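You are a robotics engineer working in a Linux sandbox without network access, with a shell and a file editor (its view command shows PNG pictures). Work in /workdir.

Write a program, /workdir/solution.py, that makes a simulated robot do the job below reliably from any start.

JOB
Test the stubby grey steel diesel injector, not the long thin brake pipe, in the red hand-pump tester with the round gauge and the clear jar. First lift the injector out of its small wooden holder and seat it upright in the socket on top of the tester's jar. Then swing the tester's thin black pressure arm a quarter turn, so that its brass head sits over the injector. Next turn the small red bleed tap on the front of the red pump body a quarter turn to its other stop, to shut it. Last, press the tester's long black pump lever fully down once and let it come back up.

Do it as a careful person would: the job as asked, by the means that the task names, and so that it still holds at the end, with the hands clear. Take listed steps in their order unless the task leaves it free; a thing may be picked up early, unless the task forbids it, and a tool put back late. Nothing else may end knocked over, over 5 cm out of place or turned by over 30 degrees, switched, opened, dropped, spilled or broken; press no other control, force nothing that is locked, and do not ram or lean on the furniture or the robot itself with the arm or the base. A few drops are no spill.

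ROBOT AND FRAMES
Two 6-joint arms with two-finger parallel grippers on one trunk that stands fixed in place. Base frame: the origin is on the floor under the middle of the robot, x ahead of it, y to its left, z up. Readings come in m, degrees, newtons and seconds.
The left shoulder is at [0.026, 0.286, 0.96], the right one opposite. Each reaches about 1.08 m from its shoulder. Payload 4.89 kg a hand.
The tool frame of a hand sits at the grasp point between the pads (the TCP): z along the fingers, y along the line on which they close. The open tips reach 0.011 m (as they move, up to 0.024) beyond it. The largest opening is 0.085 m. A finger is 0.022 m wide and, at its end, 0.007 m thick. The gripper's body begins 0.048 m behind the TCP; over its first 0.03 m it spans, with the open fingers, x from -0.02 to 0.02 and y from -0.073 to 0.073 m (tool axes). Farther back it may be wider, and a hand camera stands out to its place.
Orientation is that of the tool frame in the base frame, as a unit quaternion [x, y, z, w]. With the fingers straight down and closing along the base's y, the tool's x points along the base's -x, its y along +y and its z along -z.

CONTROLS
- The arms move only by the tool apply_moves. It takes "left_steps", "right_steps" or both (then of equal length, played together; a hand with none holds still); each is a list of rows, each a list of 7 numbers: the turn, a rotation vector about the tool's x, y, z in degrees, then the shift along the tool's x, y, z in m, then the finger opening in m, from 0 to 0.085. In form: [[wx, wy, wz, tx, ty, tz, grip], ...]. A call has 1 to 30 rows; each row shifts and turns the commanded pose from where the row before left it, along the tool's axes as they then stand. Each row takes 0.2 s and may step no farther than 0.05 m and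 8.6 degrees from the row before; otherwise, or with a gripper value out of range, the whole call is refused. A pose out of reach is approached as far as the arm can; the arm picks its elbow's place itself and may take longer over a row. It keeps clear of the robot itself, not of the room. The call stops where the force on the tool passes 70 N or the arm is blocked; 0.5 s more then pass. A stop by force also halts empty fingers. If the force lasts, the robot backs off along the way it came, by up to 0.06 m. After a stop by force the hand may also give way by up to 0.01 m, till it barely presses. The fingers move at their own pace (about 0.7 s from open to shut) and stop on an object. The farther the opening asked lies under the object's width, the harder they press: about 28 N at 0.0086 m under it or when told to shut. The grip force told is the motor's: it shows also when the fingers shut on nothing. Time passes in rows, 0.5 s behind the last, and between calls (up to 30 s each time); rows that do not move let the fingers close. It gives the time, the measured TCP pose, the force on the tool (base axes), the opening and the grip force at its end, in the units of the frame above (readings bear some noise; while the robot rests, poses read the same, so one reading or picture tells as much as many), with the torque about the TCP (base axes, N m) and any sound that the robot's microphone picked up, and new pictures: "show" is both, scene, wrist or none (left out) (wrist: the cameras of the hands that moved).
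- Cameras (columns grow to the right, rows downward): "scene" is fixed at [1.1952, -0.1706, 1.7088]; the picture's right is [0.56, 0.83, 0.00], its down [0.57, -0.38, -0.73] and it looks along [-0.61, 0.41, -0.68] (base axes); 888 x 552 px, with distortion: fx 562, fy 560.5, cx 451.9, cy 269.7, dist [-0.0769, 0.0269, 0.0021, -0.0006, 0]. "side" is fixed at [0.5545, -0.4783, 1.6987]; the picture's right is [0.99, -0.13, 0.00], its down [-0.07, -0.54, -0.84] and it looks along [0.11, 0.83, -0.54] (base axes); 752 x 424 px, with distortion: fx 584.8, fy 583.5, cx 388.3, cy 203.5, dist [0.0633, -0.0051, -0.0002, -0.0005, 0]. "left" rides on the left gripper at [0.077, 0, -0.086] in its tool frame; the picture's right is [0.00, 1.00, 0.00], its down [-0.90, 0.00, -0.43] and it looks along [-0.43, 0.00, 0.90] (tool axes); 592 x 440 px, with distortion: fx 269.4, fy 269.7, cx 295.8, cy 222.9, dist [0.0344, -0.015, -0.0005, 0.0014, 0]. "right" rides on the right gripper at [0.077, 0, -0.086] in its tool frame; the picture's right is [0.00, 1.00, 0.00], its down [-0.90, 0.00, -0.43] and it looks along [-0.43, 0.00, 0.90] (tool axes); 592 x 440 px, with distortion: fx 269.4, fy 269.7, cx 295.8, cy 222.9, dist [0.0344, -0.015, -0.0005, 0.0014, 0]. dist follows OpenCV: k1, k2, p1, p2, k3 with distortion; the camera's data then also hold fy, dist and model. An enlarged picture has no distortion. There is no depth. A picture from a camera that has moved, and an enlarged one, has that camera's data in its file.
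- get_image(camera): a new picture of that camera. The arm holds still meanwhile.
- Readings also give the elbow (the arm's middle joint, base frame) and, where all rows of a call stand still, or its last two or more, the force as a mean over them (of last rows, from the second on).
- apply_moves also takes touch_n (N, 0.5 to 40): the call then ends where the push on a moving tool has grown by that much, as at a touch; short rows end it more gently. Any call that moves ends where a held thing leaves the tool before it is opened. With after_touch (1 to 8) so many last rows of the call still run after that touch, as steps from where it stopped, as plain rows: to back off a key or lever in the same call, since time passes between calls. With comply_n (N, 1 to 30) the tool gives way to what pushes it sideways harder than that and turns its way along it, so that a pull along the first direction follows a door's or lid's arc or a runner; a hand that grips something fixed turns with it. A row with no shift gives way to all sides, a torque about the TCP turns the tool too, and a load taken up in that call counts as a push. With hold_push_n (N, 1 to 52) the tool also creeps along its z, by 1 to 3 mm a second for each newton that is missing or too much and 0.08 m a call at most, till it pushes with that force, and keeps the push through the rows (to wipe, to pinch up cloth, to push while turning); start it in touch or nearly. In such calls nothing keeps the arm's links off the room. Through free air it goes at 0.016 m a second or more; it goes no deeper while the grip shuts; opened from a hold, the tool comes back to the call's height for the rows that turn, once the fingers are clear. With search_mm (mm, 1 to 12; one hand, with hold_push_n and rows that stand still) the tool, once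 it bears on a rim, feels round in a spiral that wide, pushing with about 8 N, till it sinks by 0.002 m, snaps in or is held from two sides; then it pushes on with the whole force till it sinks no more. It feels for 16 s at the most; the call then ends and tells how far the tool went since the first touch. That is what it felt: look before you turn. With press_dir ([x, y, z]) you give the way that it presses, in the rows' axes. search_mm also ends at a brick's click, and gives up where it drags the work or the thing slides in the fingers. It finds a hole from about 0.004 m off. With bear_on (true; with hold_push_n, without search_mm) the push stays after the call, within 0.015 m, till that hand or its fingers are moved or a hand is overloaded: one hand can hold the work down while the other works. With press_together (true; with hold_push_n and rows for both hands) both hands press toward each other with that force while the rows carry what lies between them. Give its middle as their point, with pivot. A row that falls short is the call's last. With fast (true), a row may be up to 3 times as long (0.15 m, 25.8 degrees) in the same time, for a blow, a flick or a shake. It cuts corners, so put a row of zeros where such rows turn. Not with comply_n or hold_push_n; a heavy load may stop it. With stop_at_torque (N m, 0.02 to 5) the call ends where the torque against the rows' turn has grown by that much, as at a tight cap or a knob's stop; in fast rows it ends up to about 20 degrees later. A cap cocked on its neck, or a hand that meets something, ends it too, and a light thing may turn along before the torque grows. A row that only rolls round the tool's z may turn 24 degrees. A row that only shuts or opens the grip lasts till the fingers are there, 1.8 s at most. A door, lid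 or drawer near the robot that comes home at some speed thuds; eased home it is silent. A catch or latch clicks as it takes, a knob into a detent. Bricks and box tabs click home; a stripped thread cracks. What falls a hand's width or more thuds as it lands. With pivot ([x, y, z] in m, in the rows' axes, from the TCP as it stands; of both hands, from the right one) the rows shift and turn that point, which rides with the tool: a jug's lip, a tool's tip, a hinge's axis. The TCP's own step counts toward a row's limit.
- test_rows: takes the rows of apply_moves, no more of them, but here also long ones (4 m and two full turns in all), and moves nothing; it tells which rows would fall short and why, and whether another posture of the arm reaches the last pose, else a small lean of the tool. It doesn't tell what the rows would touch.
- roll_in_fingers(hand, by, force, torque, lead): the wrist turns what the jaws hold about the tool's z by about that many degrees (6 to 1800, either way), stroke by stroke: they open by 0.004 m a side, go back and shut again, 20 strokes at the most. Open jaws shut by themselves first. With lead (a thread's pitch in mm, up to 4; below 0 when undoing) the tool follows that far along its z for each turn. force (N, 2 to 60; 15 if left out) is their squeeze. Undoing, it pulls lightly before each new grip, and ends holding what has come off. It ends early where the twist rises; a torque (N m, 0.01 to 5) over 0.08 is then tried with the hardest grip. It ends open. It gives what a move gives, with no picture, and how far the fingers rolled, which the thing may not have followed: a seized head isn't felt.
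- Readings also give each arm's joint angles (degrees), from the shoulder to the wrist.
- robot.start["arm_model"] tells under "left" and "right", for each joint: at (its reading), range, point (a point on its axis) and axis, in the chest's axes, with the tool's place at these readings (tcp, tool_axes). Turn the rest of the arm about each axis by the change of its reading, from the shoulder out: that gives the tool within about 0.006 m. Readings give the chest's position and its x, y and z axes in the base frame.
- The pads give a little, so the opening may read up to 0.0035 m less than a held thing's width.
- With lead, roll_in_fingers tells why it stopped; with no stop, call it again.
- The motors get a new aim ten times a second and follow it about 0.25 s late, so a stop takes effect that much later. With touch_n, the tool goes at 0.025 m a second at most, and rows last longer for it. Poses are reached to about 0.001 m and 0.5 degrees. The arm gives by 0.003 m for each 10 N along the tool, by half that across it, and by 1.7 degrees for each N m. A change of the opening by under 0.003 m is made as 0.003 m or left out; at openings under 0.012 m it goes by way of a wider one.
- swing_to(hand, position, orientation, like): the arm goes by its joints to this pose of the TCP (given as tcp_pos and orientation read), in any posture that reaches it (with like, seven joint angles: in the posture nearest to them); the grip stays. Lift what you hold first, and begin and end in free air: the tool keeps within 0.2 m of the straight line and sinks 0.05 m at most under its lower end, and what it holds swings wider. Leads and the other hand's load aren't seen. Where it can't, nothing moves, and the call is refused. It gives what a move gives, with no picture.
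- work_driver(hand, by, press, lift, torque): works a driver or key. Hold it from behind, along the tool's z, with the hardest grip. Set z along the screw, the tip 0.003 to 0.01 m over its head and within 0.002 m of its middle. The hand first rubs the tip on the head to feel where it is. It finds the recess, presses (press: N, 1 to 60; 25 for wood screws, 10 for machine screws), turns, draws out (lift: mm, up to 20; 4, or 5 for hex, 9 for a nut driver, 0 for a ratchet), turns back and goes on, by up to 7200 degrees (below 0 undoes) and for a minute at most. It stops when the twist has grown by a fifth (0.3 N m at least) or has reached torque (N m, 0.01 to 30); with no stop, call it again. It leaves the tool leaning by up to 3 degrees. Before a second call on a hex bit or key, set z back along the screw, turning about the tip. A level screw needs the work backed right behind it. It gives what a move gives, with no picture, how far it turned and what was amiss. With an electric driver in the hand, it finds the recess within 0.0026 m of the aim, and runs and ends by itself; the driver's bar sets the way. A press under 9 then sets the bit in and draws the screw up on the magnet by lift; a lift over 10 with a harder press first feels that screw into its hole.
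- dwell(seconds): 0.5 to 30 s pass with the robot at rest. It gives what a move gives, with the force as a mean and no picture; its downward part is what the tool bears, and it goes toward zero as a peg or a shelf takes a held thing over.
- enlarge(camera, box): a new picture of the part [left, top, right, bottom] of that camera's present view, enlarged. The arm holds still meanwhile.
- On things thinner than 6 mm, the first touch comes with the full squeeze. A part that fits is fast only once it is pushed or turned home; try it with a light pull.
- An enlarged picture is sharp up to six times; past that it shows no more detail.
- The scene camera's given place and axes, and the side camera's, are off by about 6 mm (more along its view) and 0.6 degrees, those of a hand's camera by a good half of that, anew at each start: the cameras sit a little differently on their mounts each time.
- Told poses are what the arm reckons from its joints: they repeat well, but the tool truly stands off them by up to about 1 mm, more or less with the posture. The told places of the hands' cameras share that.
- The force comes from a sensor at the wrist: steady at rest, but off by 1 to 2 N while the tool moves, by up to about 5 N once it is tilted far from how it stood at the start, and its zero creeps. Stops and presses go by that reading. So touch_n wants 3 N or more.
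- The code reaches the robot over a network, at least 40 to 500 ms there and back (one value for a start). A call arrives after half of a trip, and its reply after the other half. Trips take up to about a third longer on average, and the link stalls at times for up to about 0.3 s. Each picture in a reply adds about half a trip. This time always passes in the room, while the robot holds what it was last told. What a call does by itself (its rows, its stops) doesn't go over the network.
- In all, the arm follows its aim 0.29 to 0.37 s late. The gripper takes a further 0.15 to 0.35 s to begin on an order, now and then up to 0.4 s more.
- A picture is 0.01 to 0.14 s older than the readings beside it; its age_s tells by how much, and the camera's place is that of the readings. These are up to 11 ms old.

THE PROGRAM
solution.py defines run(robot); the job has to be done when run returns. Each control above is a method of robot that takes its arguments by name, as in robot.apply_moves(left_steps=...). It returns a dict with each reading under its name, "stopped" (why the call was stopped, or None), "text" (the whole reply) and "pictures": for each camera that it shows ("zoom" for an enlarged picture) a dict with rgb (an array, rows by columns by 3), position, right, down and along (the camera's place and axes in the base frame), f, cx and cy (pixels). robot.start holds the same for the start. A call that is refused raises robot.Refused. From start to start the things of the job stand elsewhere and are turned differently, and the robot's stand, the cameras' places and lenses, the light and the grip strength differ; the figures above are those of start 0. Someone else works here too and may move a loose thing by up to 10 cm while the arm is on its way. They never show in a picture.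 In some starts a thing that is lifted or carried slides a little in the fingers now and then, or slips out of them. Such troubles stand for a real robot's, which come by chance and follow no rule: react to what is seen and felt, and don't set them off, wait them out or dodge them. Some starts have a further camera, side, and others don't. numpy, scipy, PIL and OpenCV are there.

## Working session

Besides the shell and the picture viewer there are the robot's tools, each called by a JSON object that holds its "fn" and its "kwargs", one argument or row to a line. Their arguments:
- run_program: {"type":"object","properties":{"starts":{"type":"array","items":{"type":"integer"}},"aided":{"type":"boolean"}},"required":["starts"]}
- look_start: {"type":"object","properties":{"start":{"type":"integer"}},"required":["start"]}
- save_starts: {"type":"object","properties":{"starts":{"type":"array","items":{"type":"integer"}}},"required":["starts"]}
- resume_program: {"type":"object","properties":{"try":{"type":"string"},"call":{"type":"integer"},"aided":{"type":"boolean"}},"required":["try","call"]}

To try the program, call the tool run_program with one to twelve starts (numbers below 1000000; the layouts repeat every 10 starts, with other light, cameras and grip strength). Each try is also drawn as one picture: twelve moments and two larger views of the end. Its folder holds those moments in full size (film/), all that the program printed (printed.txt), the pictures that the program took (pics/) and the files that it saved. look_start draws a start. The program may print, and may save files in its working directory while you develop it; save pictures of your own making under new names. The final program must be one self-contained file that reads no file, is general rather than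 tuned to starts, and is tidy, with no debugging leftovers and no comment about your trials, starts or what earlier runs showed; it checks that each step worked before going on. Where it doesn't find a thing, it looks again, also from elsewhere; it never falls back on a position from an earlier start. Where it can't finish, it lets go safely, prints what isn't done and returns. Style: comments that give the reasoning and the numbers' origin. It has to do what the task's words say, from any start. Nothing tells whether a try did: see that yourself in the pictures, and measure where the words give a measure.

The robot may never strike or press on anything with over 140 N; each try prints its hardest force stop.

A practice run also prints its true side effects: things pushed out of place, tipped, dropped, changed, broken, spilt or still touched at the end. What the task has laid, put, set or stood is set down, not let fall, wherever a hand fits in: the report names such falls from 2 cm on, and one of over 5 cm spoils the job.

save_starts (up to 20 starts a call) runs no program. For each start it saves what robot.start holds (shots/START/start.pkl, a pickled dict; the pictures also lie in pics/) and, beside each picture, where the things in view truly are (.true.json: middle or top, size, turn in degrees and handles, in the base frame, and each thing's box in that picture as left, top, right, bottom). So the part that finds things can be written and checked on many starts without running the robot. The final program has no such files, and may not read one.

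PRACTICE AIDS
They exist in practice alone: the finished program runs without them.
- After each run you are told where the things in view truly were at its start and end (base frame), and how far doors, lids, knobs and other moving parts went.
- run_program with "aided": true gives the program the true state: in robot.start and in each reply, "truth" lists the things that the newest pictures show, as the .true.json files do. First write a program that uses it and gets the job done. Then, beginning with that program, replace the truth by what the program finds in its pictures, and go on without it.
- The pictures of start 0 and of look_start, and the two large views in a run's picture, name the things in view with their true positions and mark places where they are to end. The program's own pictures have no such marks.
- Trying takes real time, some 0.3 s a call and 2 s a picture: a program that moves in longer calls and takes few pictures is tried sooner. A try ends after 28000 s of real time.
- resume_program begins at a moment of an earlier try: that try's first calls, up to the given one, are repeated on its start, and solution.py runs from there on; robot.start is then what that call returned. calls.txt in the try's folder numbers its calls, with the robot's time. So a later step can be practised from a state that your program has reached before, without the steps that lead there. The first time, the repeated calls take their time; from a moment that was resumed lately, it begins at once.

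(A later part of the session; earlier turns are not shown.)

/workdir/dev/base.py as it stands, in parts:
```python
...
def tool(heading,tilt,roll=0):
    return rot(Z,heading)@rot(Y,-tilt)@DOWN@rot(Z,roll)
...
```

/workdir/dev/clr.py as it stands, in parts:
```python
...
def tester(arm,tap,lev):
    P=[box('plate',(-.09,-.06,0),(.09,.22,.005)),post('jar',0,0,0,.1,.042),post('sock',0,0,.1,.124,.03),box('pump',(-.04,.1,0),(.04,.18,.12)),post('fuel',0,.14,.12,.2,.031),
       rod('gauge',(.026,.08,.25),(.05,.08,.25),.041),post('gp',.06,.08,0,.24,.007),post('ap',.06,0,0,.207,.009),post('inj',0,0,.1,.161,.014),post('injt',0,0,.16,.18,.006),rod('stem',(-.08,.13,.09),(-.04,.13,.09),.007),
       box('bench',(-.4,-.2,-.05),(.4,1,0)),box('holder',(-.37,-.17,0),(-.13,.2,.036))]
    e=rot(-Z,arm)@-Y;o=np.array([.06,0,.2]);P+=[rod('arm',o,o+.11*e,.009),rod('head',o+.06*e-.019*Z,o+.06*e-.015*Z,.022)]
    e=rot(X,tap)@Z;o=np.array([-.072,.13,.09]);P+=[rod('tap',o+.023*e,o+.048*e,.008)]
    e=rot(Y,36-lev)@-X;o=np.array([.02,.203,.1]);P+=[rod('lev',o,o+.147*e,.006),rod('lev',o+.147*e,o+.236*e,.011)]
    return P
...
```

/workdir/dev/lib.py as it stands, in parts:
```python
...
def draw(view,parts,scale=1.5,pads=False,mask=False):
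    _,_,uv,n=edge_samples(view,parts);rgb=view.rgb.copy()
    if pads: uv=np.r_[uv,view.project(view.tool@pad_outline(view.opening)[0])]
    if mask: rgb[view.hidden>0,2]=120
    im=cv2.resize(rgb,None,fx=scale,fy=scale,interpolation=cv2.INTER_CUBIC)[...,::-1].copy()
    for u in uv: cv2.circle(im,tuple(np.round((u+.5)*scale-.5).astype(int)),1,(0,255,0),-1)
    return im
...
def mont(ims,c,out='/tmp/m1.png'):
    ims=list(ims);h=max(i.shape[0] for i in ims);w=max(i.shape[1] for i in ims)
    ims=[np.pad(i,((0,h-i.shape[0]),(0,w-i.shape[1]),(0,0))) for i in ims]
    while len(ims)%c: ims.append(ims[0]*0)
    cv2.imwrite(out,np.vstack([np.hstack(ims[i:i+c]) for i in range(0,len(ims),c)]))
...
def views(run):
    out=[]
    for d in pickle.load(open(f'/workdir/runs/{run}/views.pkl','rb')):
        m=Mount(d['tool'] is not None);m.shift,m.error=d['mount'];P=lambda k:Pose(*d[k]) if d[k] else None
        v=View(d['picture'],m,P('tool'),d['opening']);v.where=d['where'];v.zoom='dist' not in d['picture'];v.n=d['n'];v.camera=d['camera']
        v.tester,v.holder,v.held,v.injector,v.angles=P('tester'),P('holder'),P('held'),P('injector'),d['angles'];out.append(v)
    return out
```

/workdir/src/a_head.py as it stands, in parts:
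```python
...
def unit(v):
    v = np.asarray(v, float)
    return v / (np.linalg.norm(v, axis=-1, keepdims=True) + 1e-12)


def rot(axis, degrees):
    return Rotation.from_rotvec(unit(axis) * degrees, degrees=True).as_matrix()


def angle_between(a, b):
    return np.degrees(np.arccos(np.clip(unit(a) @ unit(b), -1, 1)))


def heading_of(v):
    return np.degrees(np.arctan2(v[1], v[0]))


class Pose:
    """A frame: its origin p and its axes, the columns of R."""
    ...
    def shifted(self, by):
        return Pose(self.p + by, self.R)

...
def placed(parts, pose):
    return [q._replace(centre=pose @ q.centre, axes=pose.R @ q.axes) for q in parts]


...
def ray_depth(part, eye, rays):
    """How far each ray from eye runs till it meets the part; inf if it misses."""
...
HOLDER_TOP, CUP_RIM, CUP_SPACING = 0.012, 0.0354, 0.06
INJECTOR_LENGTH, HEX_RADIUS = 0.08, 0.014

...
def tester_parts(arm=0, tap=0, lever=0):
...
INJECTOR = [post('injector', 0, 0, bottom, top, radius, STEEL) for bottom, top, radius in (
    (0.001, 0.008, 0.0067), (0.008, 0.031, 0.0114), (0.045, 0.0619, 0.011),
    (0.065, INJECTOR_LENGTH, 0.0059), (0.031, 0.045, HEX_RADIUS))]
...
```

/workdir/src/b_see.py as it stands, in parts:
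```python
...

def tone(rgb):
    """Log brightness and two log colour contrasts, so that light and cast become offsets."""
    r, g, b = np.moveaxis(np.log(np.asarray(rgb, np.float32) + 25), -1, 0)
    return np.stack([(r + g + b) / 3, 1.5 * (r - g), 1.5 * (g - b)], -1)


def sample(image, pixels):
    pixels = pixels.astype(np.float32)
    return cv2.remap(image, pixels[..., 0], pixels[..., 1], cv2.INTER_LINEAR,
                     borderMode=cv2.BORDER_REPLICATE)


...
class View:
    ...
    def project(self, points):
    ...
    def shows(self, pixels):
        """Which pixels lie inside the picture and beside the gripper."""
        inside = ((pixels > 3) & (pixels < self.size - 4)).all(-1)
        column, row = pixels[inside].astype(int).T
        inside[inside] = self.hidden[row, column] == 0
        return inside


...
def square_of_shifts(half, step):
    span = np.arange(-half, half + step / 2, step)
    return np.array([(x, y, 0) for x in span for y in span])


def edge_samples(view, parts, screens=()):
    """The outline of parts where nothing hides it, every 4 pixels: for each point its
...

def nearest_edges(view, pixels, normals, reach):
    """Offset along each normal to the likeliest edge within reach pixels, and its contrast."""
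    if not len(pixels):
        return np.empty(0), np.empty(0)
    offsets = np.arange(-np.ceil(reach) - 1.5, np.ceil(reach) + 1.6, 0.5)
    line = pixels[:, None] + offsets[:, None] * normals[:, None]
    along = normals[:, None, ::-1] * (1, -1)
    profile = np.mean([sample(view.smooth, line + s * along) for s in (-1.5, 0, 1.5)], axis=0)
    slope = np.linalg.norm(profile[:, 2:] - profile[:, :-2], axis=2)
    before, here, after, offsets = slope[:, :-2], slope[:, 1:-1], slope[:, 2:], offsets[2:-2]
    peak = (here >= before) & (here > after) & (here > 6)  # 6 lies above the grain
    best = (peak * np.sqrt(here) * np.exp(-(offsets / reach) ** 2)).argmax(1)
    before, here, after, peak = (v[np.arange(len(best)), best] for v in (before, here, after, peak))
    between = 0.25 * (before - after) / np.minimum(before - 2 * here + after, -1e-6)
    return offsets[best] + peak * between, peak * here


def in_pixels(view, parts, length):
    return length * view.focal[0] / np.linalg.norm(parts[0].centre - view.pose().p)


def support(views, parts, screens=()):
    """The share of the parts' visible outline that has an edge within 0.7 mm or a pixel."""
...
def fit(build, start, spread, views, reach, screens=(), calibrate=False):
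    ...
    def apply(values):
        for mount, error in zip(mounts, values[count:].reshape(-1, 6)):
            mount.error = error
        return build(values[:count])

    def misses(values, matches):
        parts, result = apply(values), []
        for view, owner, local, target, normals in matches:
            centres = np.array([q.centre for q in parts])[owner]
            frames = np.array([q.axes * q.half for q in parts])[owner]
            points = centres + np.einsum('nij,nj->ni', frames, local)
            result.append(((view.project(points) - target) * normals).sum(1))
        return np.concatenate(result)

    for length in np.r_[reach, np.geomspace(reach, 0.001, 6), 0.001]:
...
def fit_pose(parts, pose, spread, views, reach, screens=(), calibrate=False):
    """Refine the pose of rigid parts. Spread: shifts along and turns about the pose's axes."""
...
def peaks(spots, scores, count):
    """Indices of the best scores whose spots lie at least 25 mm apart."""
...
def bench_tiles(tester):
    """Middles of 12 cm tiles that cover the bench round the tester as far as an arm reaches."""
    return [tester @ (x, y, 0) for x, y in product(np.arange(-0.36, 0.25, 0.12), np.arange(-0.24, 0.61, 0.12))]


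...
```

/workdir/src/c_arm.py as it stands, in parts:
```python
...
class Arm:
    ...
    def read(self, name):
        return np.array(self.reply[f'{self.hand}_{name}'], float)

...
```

```bash
cd /workdir && for i in 29 30 31 32 33 34 36 37; do echo == $i; cut -c1-330 runs/010_start$i/log.txt | grep -v '^tester\|^holder'; done; cut -c1-220 runs/010_start29/moves.txt
```

```text
== 29
close [ 0.5985 -0.0385  0.872 ] 0.82202375
at 0.6107367
held [ 0.3166 -0.0633  0.6839] [ 0.0578 -0.8444  0.    ] 0.91746616
held [ 0.2172 -0.0129  0.1745] [ 0.0323 -0.7459  0.    ] 0.883267
drop 0.6747 [-0.0667  0.0033  0.2047]
!! 30 t=50.3 rows=1 [0.7271, -0.1279, 1.0663] F=[-0.2, 0.1, 1.0] w=0.0853  ['heard: thud']
TRUE {'name': 'diesel injector', 'centre': [0.624, 0.054, 0.873], 'size': [0.029, 0.025, 0.08], 'yaw': 108.0, 'tilt': 90, 'foot_top_z': [0.854, 0.891]} [-0.2677  0.0583  0.012 ]
fmax 2.5632 time 60.2 calls 42
== 30
close [0.7    0.2282 0.8713] 0.8225604
at 0.6552559
held [ 0.8328 -0.2212 -0.048 ] [-0.1488 -0.4071 -0.    ] 0.9159427
held [ 0.8182 -0.0141  0.2173] [-0.1351 -0.2332 -0.    ] 0.86276925
drop 0.7301 [-0.0542  0.0114  0.2045]
!! 30 t=48.1 rows=1 [0.8657, 0.1823, 1.0631] F=[0.9, 0.7, 1.4] w=0.0848  ['heard: thud']
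TRUE {'name': 'diesel injector', 'centre': [0.754, 0.32, 0.873], 'size': [0.029, 0.025, 0.08], 'yaw': -50.0, 'tilt': 90, 'foot_top_z': [0.854, 0.891]} [-0.1657  0.1493  0.0141]
fmax 2.4 time 57.8 calls 42
== 31
close [0.6242 0.0574 0.8715] 0.7509913
at 0.6241849
held [ 1.0118 -0.6106  0.3519] [ 0.028  -1.0377  0.    ] 0.89798915
held [ 0.8556 -0.688   0.2733] [ 0.016  -0.8074  0.    ] 0.8644463
drop 0.6747 [-0.0666  0.0149  0.2045]
!! 30 t=52.5 rows=1 [0.7337, -0.0482, 1.0646] F=[-0.1, -0.1, -0.9] w=0.0851  ['heard: thud, thud']
TRUE {'name': 'diesel injector', 'centre': [0.785, -0.048, 0.879], 'size': [0.029, 0.025, 0.08], 'yaw': -86.0, 'tilt': 90, 'foot_top_z': [0.866, 0.891]} [-0.0313  0.0508  0.0192]
fmax 3.3015 time 62.9 calls 42
== 32
close [0.6503 0.2741 0.8733] 0.83267266
at 0.6956781
held [ 0.3754  0.5112 -0.4789] [ 0.0679 -0.4742  0.    ] 0.90476936
held [ 0.897   0.5867 -0.2316] [-0.0082 -0.5005 -0.    ] 0.90336615
drop 0.6747 [-0.0601  0.0387  0.2046]
!! 30 t=46.1 rows=1 [0.8107, 0.2092, 1.0663] F=[-0.2, 0.2, 0.5] w=0.0853  ['heard: thud, thud']
TRUE {'name': 'diesel injector', 'centre': [0.801, 0.23, 0.879], 'size': [0.029, 0.025, 0.08], 'yaw': 132.0, 'tilt': 90, 'foot_top_z': [0.866, 0.891]} [-0.0696  0.0597  0.0174]
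fmax 1.7117 time 54.9 calls 42
== 33
close [0.749  0.0983 0.8719] 0.78925616
at 0.657185
held [0.845  0.4435 0.0527] [-0.0008 -0.0473  0.    ] 0.85589814
held [0.9347 0.6197 0.2369] [-0.0084 -0.5817 -0.    ] 0.85032713
drop 0.3821 [-0.1091 -0.0567  0.2045]
!! 30 t=50.1 rows=1 [0.8106, 0.1125, 1.0646] F=[0.1, 0.6, 1.3] w=0.0849  ['heard: thud']
TRUE {'name': 'diesel injector', 'centre': [0.826, 0.057, 0.873], 'size': [0.029, 0.025, 0.08], 'yaw': -101.0, 'tilt': 90, 'foot_top_z': [0.854, 0.891]} [-0.0934 -0.1114  0.0127]
fmax 2.7964 time 59.8 calls 42
== 34
close [0.6099 0.0263 0.8721] 0.8170274
at 0.6519352
held [ 0.8728 -0.4197  0.6614] [-0.0633 -0.6104 -0.    ] 0.89081454
held [ 0.946  -0.8477  0.388 ] [-0.0478 -0.4455 -0.    ] 0.8895716
drop 0.4457 [-0.1483 -0.038   0.2043]
!! 30 t=52.7 rows=1 [0.7094, -0.0265, 1.0631] F=[0.5, 1.5, 0.3] w=0.0853  ['heard: thud']
TRUE {'name': 'diesel injector', 'centre': [0.754, 0.022, 0.873], 'size': [0.029, 0.025, 0.08], 'yaw': -46.0, 'tilt': 90, 'foot_top_z': [0.86, 0.885]} [-0.152   0.0279  0.0129]
fmax 2.1977 time 62.9 calls 42
== 36
close [ 0.5547 -0.4137  0.8718] 0.7944862
at 0.6359572
held [ 0.2567 -0.6367  0.3645] [-0.0475 -0.5442 -0.    ] 0.920443
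held [ 0.3683 -0.6473  0.335 ] [-0.0749 -0.5097 -0.    ] 0.862816
drop 0.2308 [-0.1574 -0.0605  0.1559]
!! 30 t=51.0 rows=1 [0.5815, -0.4255, 1.0163] F=[0.5, -0.5, 1.1] w=0.0853  ['heard: thud']
TRUE {'name': 'diesel injector', 'centre': [0.677, -0.379, 0.873], 'size': [0.029, 0.025, 0.08], 'yaw': -133.0, 'tilt': 88, 'foot_top_z': [0.859, 0.887]} [-0.1231  0.0402  0.0126]
fmax 2.0149 time 60.4 calls 42
== 37
close [0.5848 0.1002 0.8715] 0.7472934
at 0.5418826
held [ 0.3426 -0.3856  0.3835] [ 0.0121 -0.9761  0.    ] 0.9204757
held [ 0.5949 -0.6587  0.214 ] [-0.131 -0.91  -0.   ] 0.85512227
!! 29 t=50.6 rows=6 [0.7887, 0.1521, 1.0646] F=[-1.4, -0.2, 0.6] w=0.0 stopped in row 6 (left hand): the held thing left the tool; the commanded pose is now the measured one ['heard: thud']
drop 0.6747 [-0.0819 -0.0187  0.2043]
TRUE {'name': 'diesel injector', 'centre': [0.755, 0.202, 0.873], 'size': [0.029, 0.025, 0.08], 'yaw': 26.0, 'tilt': 95, 'foot_top_z': [0.851, 0.895]} [-0.1158  0.0308  0.0129]
fmax 2.276 time 63.3 calls 42
1 t=6.4 rows=12 [0.6207, -0.0032, 1.2298] F=[-0.2, 0.2, 0.2] w=0.0853  
   truth [([0.598, -0.038, 0.912], 0, -45.0), ('e pipe', 0.0), ('ed tap', 90.0), (' lever', -0.0), ('needle', -0.0), ('g head', -0.0)]
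   truth [([0.598, -0.038, 0.912], 0, -45.0), ('e pipe', 0.0), ('ed tap', 90.0), (' lever', -0.0), ('needle', -0.0), ('g head', -0.0)]
   truth [([0.598, -0.038, 0.912], 0, -45.0), ('e pipe', 0.0), ('ed tap', 90.0), (' lever', -0.0), ('needle', -0.0), ('g head', -0.0)]
4 t=10.9 rows=10 [0.6855, -0.1089, 1.1301] F=[-0.9, 0.0, 2.4] w=0.0853  
   truth [([0.598, -0.038, 0.912], 0, -45.0), ('e pipe', 0.0), ('ed tap', 90.0), (' lever', -0.0), ('needle', -0.0), ('g head', -0.0)]
   truth [([0.598, -0.038, 0.912], 0, -45.0), ('e pipe', 0.0), ('ed tap', 90.0), (' lever', -0.0), ('needle', -0.0), ('g head', -0.0)]
   truth [([0.598, -0.038, 0.912], 0, -45.0), ('e pipe', 0.0), ('ed tap', 90.0), (' lever', -0.0), ('needle', -0.0), ('g head', -0.0)]
7 t=16.2 rows=10 [0.6372, -0.0007, 1.2311] F=[0.3, 0.0, 0.0] w=0.0853  
   truth [([0.598, -0.038, 0.912], 0, -45.0), ('e pipe', 0.0), ('ed tap', 90.0), (' lever', -0.0), ('needle', -0.0), ('g head', -0.0)]
   truth [([0.598, -0.038, 0.912], 0, -45.0), ('e pipe', 0.0), ('ed tap', 90.0), (' lever', -0.0), ('needle', -0.0), ('g head', -0.0)]
   truth [([0.598, -0.038, 0.912], 0, -45.0), ('e pipe', 0.0), ('ed tap', 90.0), (' lever', -0.0), ('needle', -0.0), ('g head', -0.0)]
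   truth [([0.598, -0.038, 0.912], 0, -45.0), ('e pipe', 0.0), ('ed tap', 90.0), (' lever', -0.0), ('needle', -0.0), ('g head', -0.0)]
   truth [([0.598, -0.038, 0.912], 0, -45.0), ('e pipe', 0.0), ('ed tap', 90.0), (' lever', -0.0), ('needle', -0.0), ('g head', -0.0)]
   truth [([0.598, -0.038, 0.912], 0, -45.0), ('e pipe', 0.0), ('ed tap', 90.0), (' lever', -0.0), ('needle', -0.0), ('g head', -0.0)]
13 t=24.8 rows=14 [0.5991, -0.0387, 0.9922] F=[-0.6, -0.5, 1.6] w=0.0853  
   truth [([0.598, -0.038, 0.912], 0, -45.0), ('e pipe', 0.0), ('ed tap', 90.0), (' lever', -0.0), ('g head', -0.0), ('needle', -0.0)]
14 t=26.4 rows=1 [0.599, -0.0386, 0.9921] F=[-0.5, -0.3, 1.7] w=0.0604  
   truth [([0.598, -0.038, 0.912], 0, -45.0), ('e pipe', 0.0), ('ed tap', 90.0), (' lever', -0.0), ('g head', -0.0), ('needle', -0.0)]
   truth [([0.598, -0.038, 0.912], 0, -45.0), ('e pipe', 0.0), ('ed tap', 90.0), (' lever', -0.0), ('g head', -0.0), ('needle', -0.0)]
   truth [([0.598, -0.038, 0.912], 0, -45.0), ('e pipe', 0.0), ('ed tap', 90.0), (' lever', -0.0), ('g head', -0.0), ('needle', -0.0)]
17 t=31.6 rows=8 [0.5984, -0.0388, 0.9267] F=[-0.7, 0.0, 1.0] w=0.0604  
   truth [([0.598, -0.038, 0.912], 0, -45.0), ('e pipe', 0.0), ('ed tap', 90.0), (' lever', -0.0), ('g head', -0.0), ('needle', -0.0)]
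   truth [([0.598, -0.038, 0.912], 0, -45.0), ('e pipe', 0.0), ('ed tap', 90.0), (' lever', -0.0), ('g head', -0.0), ('needle', -0.0)]
   truth [([0.598, -0.038, 0.912], 0, -45.0), ('e pipe', 0.0), ('ed tap', 90.0), (' lever', -0.0), ('g head', -0.0), ('needle', -0.0)]
20 t=34.9 rows=1 [0.5984, -0.0387, 0.9267] F=[-0.5, -0.5, 1.2] w=0.0252  
   truth [([0.598, -0.038, 0.912], 0, -46.0), ('e pipe', 0.0), ('ed tap', 90.0), (' lever', -0.0), ('g head', -0.0), ('needle', -0.0)]
21 t=36.8 rows=5 [0.5983, -0.0388, 0.9664] F=[-0.3, -0.1, -1.5] w=0.0252  
   truth [([0.598, -0.038, 0.952], 0, -46.0), ('e pipe', 0.0), ('ed tap', 90.0), (' lever', -0.0), ('g head', -0.0), ('needle', -0.0)]
   truth [([0.598, -0.038, 0.952], 0, -46.0), ('e pipe', 0.0), ('ed tap', 90.0), (' lever', -0.0), ('g head', -0.0), ('needle', -0.0)]
   truth [([0.598, -0.038, 0.952], 0, -46.0), ('e pipe', 0.0), ('ed tap', 90.0), (' lever', -0.0), ('g head', -0.0), ('needle', -0.0)]
   truth [([0.598, -0.038, 0.952], 0, -46.0), ('e pipe', 0.0), ('ed tap', 90.0), (' lever', -0.0), ('g head', -0.0), ('needle', -0.0)]
25 t=44.3 rows=24 [0.7709, -0.1773, 1.066] F=[-1.1, 0.2, -1.6] w=0.0252  
   truth [([0.77, -0.177, 1.051], 0, -46.0), ('e pipe', 0.0), ('ed tap', 90.0), (' lever', -0.0), ('g head', -0.0), ('needle', -0.0)]
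   truth [([0.771, -0.177, 1.051], 0, -46.0), ('e pipe', 0.0), ('ed tap', 90.0), (' lever', -0.0), ('g head', -0.0), ('needle', -0.0)]
   truth [([0.77, -0.177, 1.051], 0, -46.0), ('e pipe', 0.0), ('ed tap', 90.0), (' lever', -0.0), ('g head', -0.0), ('needle', -0.0)]
   truth [([0.77, -0.177, 1.051], 0, -46.0), ('e pipe', 0.0), ('ed tap', 90.0), (' lever', -0.0), ('g head', -0.0), ('needle', -0.0)]
29 t=48.2 rows=5 [0.7267, -0.1284, 1.0661] F=[-0.6, -0.6, -1.6] w=0.0252  
   truth [([0.726, -0.127, 1.051], 4, -45.0), ('e pipe', 0.0), ('ed tap', 90.0), (' lever', -0.0), ('needle', -0.0), ('g head', -0.0)]
30 t=50.3 rows=1 [0.7271, -0.1279, 1.0663] F=[-0.2, 0.1, 1.0] w=0.0853  ['heard: thud']
   truth [([0.624, 0.054, 0.873], 90, 108.0), ('e pipe', 0.0), ('ed tap', 90.0), (' lever', -0.0), ('needle', -0.0), ('g head', -0.0)]
31 t=52.6 rows=7 [0.7011, -0.1064, 1.131] F=[-1.0, -0.1, 1.2] w=0.0853  
   truth [([0.624, 0.054, 0.873], 90, 108.0), ('e pipe', 0.0), ('ed tap', 90.0), (' lever', -0.0), ('needle', -0.0), ('g head', -0.0)]
   truth [([0.624, 0.054, 0.873], 90, 108.0), ('e pipe', 0.0), ('ed tap', 90.0), (' lever', -0.0), ('needle', -0.0), ('g head', -0.0)]
   truth [([0.624, 0.054, 0.873], 90, 108.0), ('e pipe', 0.0), ('ed tap', 90.0), (' lever', -0.0), ('needle', -0.0), ('g head', -0.0)]
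34 t=57.0 rows=10 [0.6375, -0.0001, 1.2309] F=[0.3, -0.1, -0.2] w=0.0853  
   truth [([0.624, 0.054, 0.873], 90, 108.0), ('e pipe', 0.0), ('ed tap', 90.0), (' lever', -0.0), ('needle', -0.0), ('g head', -0.0)]
   truth [([0.624, 0.054, 0.873], 90, 108.0), ('e pipe', 0.0), ('ed tap', 90.0), (' lever', -0.0), ('needle', -0.0), ('g head', -0.0)]
   truth [([0.624, 0.054, 0.873], 90, 108.0), ('e pipe', 0.0), ('ed tap', 90.0), (' lever', -0.0), ('needle', -0.0), ('g head', -0.0)]
   truth [([0.624, 0.054, 0.873], 90, 108.0), ('e pipe', 0.0), ('ed tap', 90.0), (' lever', -0.0), ('needle', -0.0), ('g head', -0.0)]
   truth [([0.624, 0.054, 0.873], 90, 108.0), ('e pipe', 0.0), ('ed tap', 90.0), (' lever', -0.0), ('needle', -0.0), ('g head', -0.0)]
39 t=60.2 rows=1 [0.6377, -0.0001, 1.2308] F=[0.1, -0.1, -0.2] w=0.0853  
   truth [([0.624, 0.054, 0.873], 90, 108.0), ('e pipe', 0.0), ('ed tap', 90.0), (' lever', -0.0), ('needle', -0.0), ('g head', -0.0)]
   truth [([0.624, 0.054, 0.873], 90, 108.0), ('e pipe', 0.0), ('ed tap', 90.0), (' lever', -0.0), ('needle', -0.0), ('g head', -0.0)]
   truth [([0.624, 0.054, 0.873], 90, 108.0), ('e pipe', 0.0), ('ed tap', 90.0), (' lever', -0.0), ('needle', -0.0), ('g head', -0.0)]
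   truth [([0.624, 0.054, 0.873], 90, 108.0), ('e pipe', 0.0), ('ed tap', 90.0), (' lever', -0.0), ('needle', -0.0), ('g head', -0.0)]
```

```bash
cd /workdir && cat > dev/u1.py <<'E'
exec(open('/workdir/dev/lib.py').read())
ims=[]
for r in ('009_start20','009_start23','009_start28','009_start29'):
    for v in views(r):
        if v.zoom and 'measure_held' in v.where:
            ims.append(draw(v,placed(INJECTOR,v.tool@v.held),0.8))
mont(ims,4)
E
python dev/u1.py
```

```text
(no output)
```

View /tmp/m1.png

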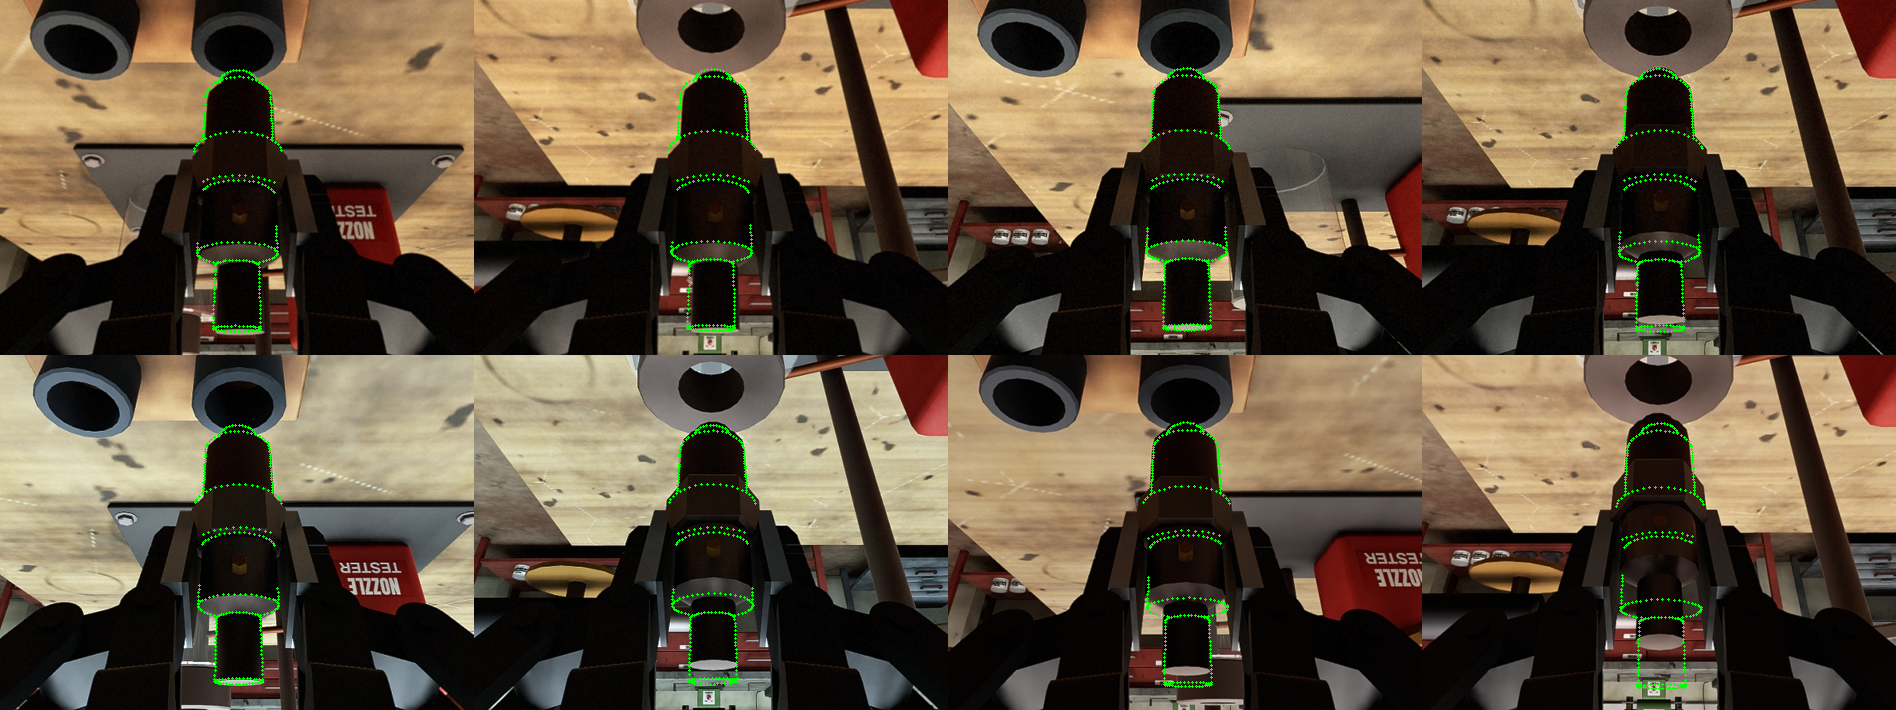

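```bash
cd /workdir && cat > dev/u2.py <<'E'
exec(open('/workdir/dev/lib.py').read())
ims=[]
for r in (29,30,31,32,33,34,36,37):
    V=views(f'010_start{r}')
    H=[v for v in V if v.camera in('left','right')]
    ims+= [cv2.resize(v.rgb[...,::-1],None,fx=.8,fy=.8,interpolation=cv2.INTER_AREA) for v in (H[-2],H[-1])]
mont(ims,4)
E
python dev/u2.py
```

```text
(no output)
```

View /tmp/m1.png

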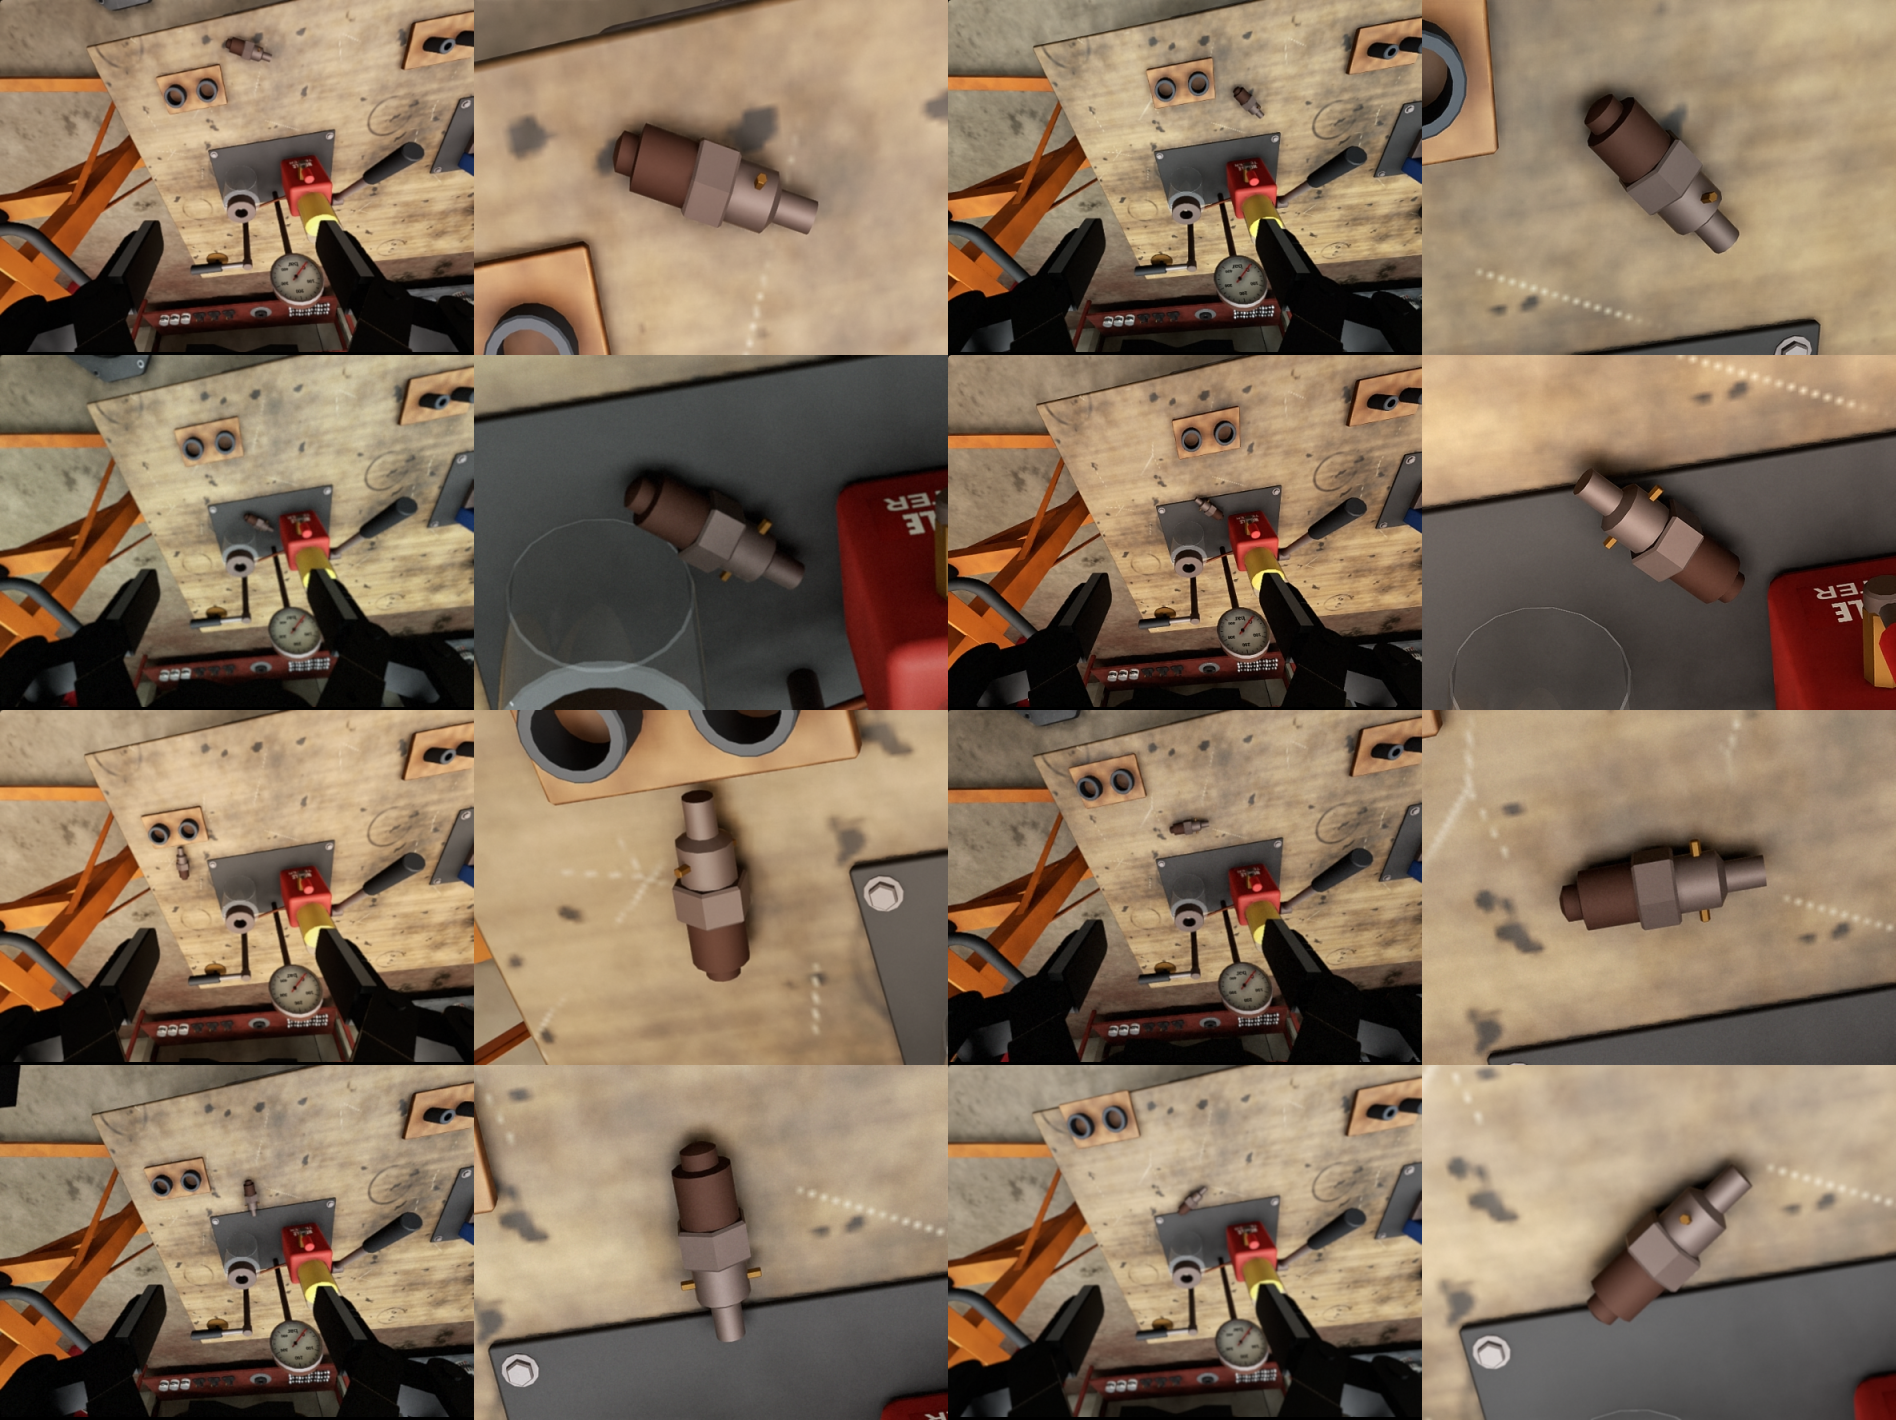

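```bash
cd /workdir && python - <<'E'
s=open('src/b_see.py').read()
s=s.replace('''def nearest_edges(view, pixels, normals, reach):''','''def on_parts(parts, owner, local):
    """Where the points that edge_samples gave lie in the room."""
    frames = np.array([q.axes * q.half for q in parts])[owner]
    return np.array([q.centre for q in parts])[owner] + np.einsum('nij,nj->ni', frames, local)


def nearest_edges(view, pixels, normals, reach):''')
s=s.replace('''        parts, result = apply(values), []
        for view, owner, local, target, normals in matches:
            centres = np.array([q.centre for q in parts])[owner]
            frames = np.array([q.axes * q.half for q in parts])[owner]
            points = centres + np.einsum('nij,nj->ni', frames, local)
            result.append(((view.project(points) - target) * normals).sum(1))
        return np.concatenate(result)
''','''        parts = apply(values)
        return np.concatenate([((view.project(on_parts(parts, owner, local)) - target) * normals).sum(1)
                               for view, owner, local, target, normals in matches])
''')
s=s.rstrip('\n')+'''


def edge_field(view, blur):
    """The picture's edge directions as doubled angles, so that it does not matter which side is darker."""
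    gx, gy = (cv2.Sobel(view.smooth, cv2.CV_32F, *order, scale=1 / 8) for order in ((1, 0), (0, 1)))
    xx, xy, yy = (v.sum(-1) for v in (gx * gx, gx * gy, gy * gy))
    return cv2.GaussianBlur(np.dstack([xx - yy, 2 * xy]) / (xx + yy + GRAIN ** 2)[..., None], (0, 0), blur)


def sweep_injector(view, field, pose, shifts):
    """How well the edges run along the injector's outline, for each shift from pose."""
    parts = placed(INJECTOR, pose)
    owner, local, _, normals = edge_samples(view, parts)
    if len(owner) < 12:
        return np.zeros(len(shifts))
    pixels = view.project(on_parts(parts, owner, local) + shifts[:, None])
    doubled = np.c_[normals[:, 0] ** 2 - normals[:, 1] ** 2, 2 * normals.prod(1)]
    return ((sample(field, pixels) * doubled).sum(-1) * view.shows(pixels)).mean(1)


def locate_injector(view, guesses, shifts, spread, screens=()):
    """The injector's pose in a close view, and its support: the best of the guesses, shifted and fitted."""
    field, swept, found = edge_field(view, in_pixels(view, placed(INJECTOR, guesses[0]), 0.0008)), [], []
    for pose in guesses:
        scores = sweep_injector(view, field, pose, shifts)
        swept.append((scores.max(), pose.shifted(shifts[scores.argmax()])))
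    for _, pose in sorted(swept, key=lambda entry: -entry[0])[:4]:
        pose = fit_pose(INJECTOR[:-1], pose, spread, [view], 0.003, [*screens, *placed(INJECTOR[-1:], pose)])
        *body, hexagon = placed(INJECTOR, pose)
        found.append((support([view], body, [*screens, hexagon]), pose))
    return max(found, key=lambda entry: entry[0])


def loose_poses(spot, step):
    """Ways in which the injector may rest with its middle over spot: lying at any heading, or standing."""
    lying = Pose(spot + HEX_FLAT * Z)
    return [Pose(spot), *(lying @ Pose(R=rot(Z, heading) @ rot(Y, 90)) @ Pose(-INJECTOR_LENGTH / 2 * Z)
                          for heading in range(0, 360, step))]


def loose_spots(view, tester, count):
    """The spots on the bench that look most like the injector out of its holder."""
    field, shifts, tiles = edge_field(view, 0.8), square_of_shifts(0.06, 0.003), bench_tiles(tester)
    spots = np.vstack([tile + shifts for tile in tiles])
    scores = np.concatenate([np.max([sweep_injector(view, field, pose, shifts) for pose in loose_poses(tile, 15)], 0)
                             for tile in tiles])
    return spots[peaks(spots, scores, count)], scores[peaks(spots, scores, count)]
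'''
s=s.replace("(here > 6)  # 6 lies above the grain","(here > GRAIN)")
s=s.replace('''def tone(rgb):''','''GRAIN = 6  # the slope, in grey levels a pixel, from which on an edge stands out from the pictures' noise


def tone(rgb):''',1)
open('src/b_see.py','w').write(s)
s=open('src/a_head.py').read()
s=s.replace("INJECTOR_LENGTH, HEX_RADIUS = 0.08, 0.014","INJECTOR_LENGTH, HEX_RADIUS, HEX_FLAT = 0.08, 0.014, 0.0125")
open('src/a_head.py','w').write(s)
E
cat > dev/u3.py <<'E'
exec(open('/workdir/dev/lib.py').read())
import re
for r in (29,30,31,32,33,34,36,37):
    V=views(f'010_start{r}')
    t=eval(re.search(r'TRUE (\{.*\})',open(f'/workdir/runs/010_start{r}/log.txt').read()).group(1));c=np.array(t['centre'])
    H=[v for v in V if v.camera in('left','right')]
    for v in H[-2:-4:-1]:
        t0=time.time();sp,sc=loose_spots(v,v.tester,6)
        print(r,np.round(np.linalg.norm((sp-c)[:,:2],axis=1)*1e3),sc,round(time.time()-t0,1))
    v=H[-1];t0=time.time()
    s,p=locate_injector(v,loose_poses(np.r_[c[:2]+.007,v.tester.p[2]],10),square_of_shifts(.02,.002),[.005,.005,.005,10,10,1e-3])
    print('   zoom',round(s,2),(p@(0,0,.04)-c)*1e3,round(heading_of(p.R[:,2])),round(angle_between(p.R[:,2],Z)),t['yaw'],t['tilt'],round(time.time()-t0,1))
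E
python dev/u3.py
```

```text
29 [598.  71. 502. 467. 569. 316.] [0.55 0.54 0.45 0.44 0.44 0.43] 13.7
29 [598.  71. 502. 467. 569. 316.] [0.55 0.54 0.46 0.45 0.44 0.44] 11.6
   zoom 0.91 [ 2.69 -1.07 -5.62] 18 90 108.0 90 0.8
30 [449. 475. 110. 360.  40. 235.] [0.55 0.54 0.5  0.47 0.43 0.42] 11.8
30 [449. 479. 110. 360.  40. 422.] [0.54 0.54 0.5  0.47 0.44 0.43] 11.6
   zoom 0.9 [-0.    1.53 -4.32] 40 91 -50.0 90 0.8
31 [379. 341. 265. 196. 323. 142.] [0.57 0.55 0.52 0.46 0.44 0.43] 12.9
31 [370. 341. 265. 196. 381. 142.] [0.57 0.56 0.51 0.45 0.43 0.43] 11.7
   zoom 0.75 [ 2.71 -1.32 -3.88] 3 90 -86.0 90 1.0
32 [159. 413. 285. 354. 156. 180.] [0.49 0.48 0.46 0.45 0.44 0.42] 14.1
32 [159. 413. 285. 354. 156. 280.] [0.48 0.47 0.45 0.44 0.44 0.41] 12.7
   zoom 0.86 [ 2.97  0.35 -3.4 ] -138 90 132.0 90 0.8
33 [504. 246. 297. 101. 601. 273.] [0.45 0.43 0.43 0.42 0.42 0.42] 12.9
33 [504. 246. 101. 297. 273. 601.] [0.45 0.43 0.42 0.42 0.42 0.41] 11.2
   zoom 0.92 [ 3.08 -3.35 -6.89] 169 91 -101.0 90 0.8
34 [353. 181. 142. 289. 194. 260.] [0.47 0.45 0.44 0.42 0.42 0.42] 11.6
34 [181. 353. 289. 142. 428. 260.] [0.48 0.45 0.43 0.42 0.42 0.42] 12.3
   zoom 0.84 [ 1.54 -0.47 -5.18] 44 90 -46.0 90 0.9
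36 [458.  42. 451. 258. 235. 232.] [0.58 0.45 0.44 0.43 0.42 0.42] 16.5
36 [455. 258.  42. 428. 235. 451.] [0.53 0.44 0.43 0.43 0.42 0.42] 11.5
   zoom 0.9 [ 2.   -1.29 -5.12] -43 88 -133.0 88 0.9
37 [474. 447. 205. 419. 240. 251.] [0.59 0.54 0.48 0.43 0.43 0.43] 15.8
37 [477. 450. 205. 423. 240. 251.] [0.6  0.56 0.47 0.44 0.43 0.43] 12.8
   zoom 0.79 [ 3.32  1.82 -4.8 ] 125 94 26.0 95 0.8
```

```bash
cd /workdir && cat > dev/u4.py <<'E'
exec(open('/workdir/dev/lib.py').read())
import re
def loose_spots(view,tester,count):
    grid=np.dstack(np.meshgrid(np.arange(-0.33,0.2,0.003),np.arange(-0.21,0.36,0.003),HEX_FLAT))
    spots=tester@grid
    pixels=view.project(spots)
    tones=sample(view.tone,pixels)
    seen=view.shows(pixels)
    tones-=np.median(tones[seen],0)
    pink=tones[...,1]-0.6*tones[...,2]
    eye=view.pose().p;rays=unit(spots-eye).reshape(-1,3)
    tall=[q for q in placed(tester_parts(),tester) if q.name not in('plate','bolt','jar')]
    hidden=np.isfinite([ray_depth(q,eye,rays) for q in tall]).any(0).reshape(seen.shape)
    bad=cv2.dilate((hidden|~seen|(pink>0.8)).astype(np.uint8),np.ones((7,7)))
    pink=pink*(1-bad)
    scores=(cv2.GaussianBlur(pink,(0,0),3)-np.maximum(0,cv2.GaussianBlur(pink,(0,0),12))).ravel()
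    spots=spots.reshape(-1,3);k=peaks(spots,scores,count)
    ims.append(cv2.cvtColor(np.clip(128+pink*300,0,255).astype(np.uint8),cv2.COLOR_GRAY2BGR))
    return spots[k],scores[k]
ims=[]
for r in (29,30,31,32,33,34,36,37):
    V=views(f'010_start{r}')
    t=eval(re.search(r'TRUE (\{.*\})',open(f'/workdir/runs/010_start{r}/log.txt').read()).group(1));c=np.array(t['centre'])
    H=[v for v in V if v.camera in('left','right')]
    for v in (H[-3],H[-4],[v for v in V if v.camera=='scene'][-1]):
        t0=time.time();sp,sc=loose_spots(v,v.tester,5)
        print(r,np.round(np.linalg.norm((sp-c)[:,:2],axis=1)*1e3),sc,round(time.time()-t0,1))
mont(ims,6)
E
python dev/u4.py
```

```text
29 [ 21.   5. 355. 156.  98.] [0.19 0.1  0.09 0.09 0.09] 0.1
29 [300. 310. 236. 323. 271.] [0.04 0.04 0.03 0.03 0.03] 0.1
29 [ 81. 300. 299.  52. 144.] [0.11 0.11 0.11 0.1  0.09] 0.1
30 [ 21. 270. 191.   5. 137.] [0.17 0.09 0.09 0.08 0.07] 0.1
30 [ 10.  17.  35. 298. 323.] [0.09 0.02 0.02 0.02 0.02] 0.1
30 [ 18. 177. 201. 194.  19.] [0.18 0.13 0.12 0.1  0.09] 0.1
31 [ 18.   8. 118. 346.  33.] [0.19 0.11 0.08 0.07 0.07] 0.1
31 [ 14.  12.  37.  39. 135.] [0.19 0.09 0.07 0.04 0.03] 0.1
31 [ 35. 230. 187. 212. 204.] [0.19 0.09 0.09 0.07 0.06] 0.1
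32 [ 31. 157. 306.   7.  21.] [0.18 0.11 0.09 0.08 0.08] 0.1
32 [ 28.   3.  23. 168. 232.] [0.15 0.07 0.06 0.03 0.02] 0.1
32 [292. 297. 313. 277. 150.] [0.18 0.18 0.17 0.13 0.13] 0.1
33 [ 25.   3. 245. 101.  79.] [0.15 0.08 0.08 0.07 0.07] 0.1
33 [104. 310.  94. 471. 154.] [0.03 0.03 0.02 0.02 0.02] 0.1
33 [ 21. 138. 121. 104. 101.] [0.19 0.16 0.13 0.1  0.09] 0.1
34 [ 22. 240. 128.   7. 321.] [0.17 0.09 0.08 0.08 0.08] 0.1
34 [190. 210. 291. 165. 185.] [0.03 0.02 0.02 0.01 0.01] 0.1
34 [ 29. 116. 181. 293.  14.] [0.16 0.1  0.09 0.08 0.08] 0.1
36 [ 21.   6. 107. 162. 213.] [0.18 0.09 0.08 0.08 0.08] 0.1
36 [ 21. 173. 193. 288. 318.] [0.07 0.03 0.03 0.02 0.02] 0.1
36 [284. 345.  29. 327. 162.] [0.21 0.18 0.17 0.16 0.15] 0.1
37 [ 25.   3. 204. 187. 327.] [0.17 0.09 0.08 0.07 0.07] 0.1
37 [ 21.  20. 159. 176. 199.] [0.06 0.03 0.02 0.02 0.02] 0.1
37 [ 35. 359. 372. 364. 373.] [0.19 0.16 0.15 0.12 0.12] 0.1
```

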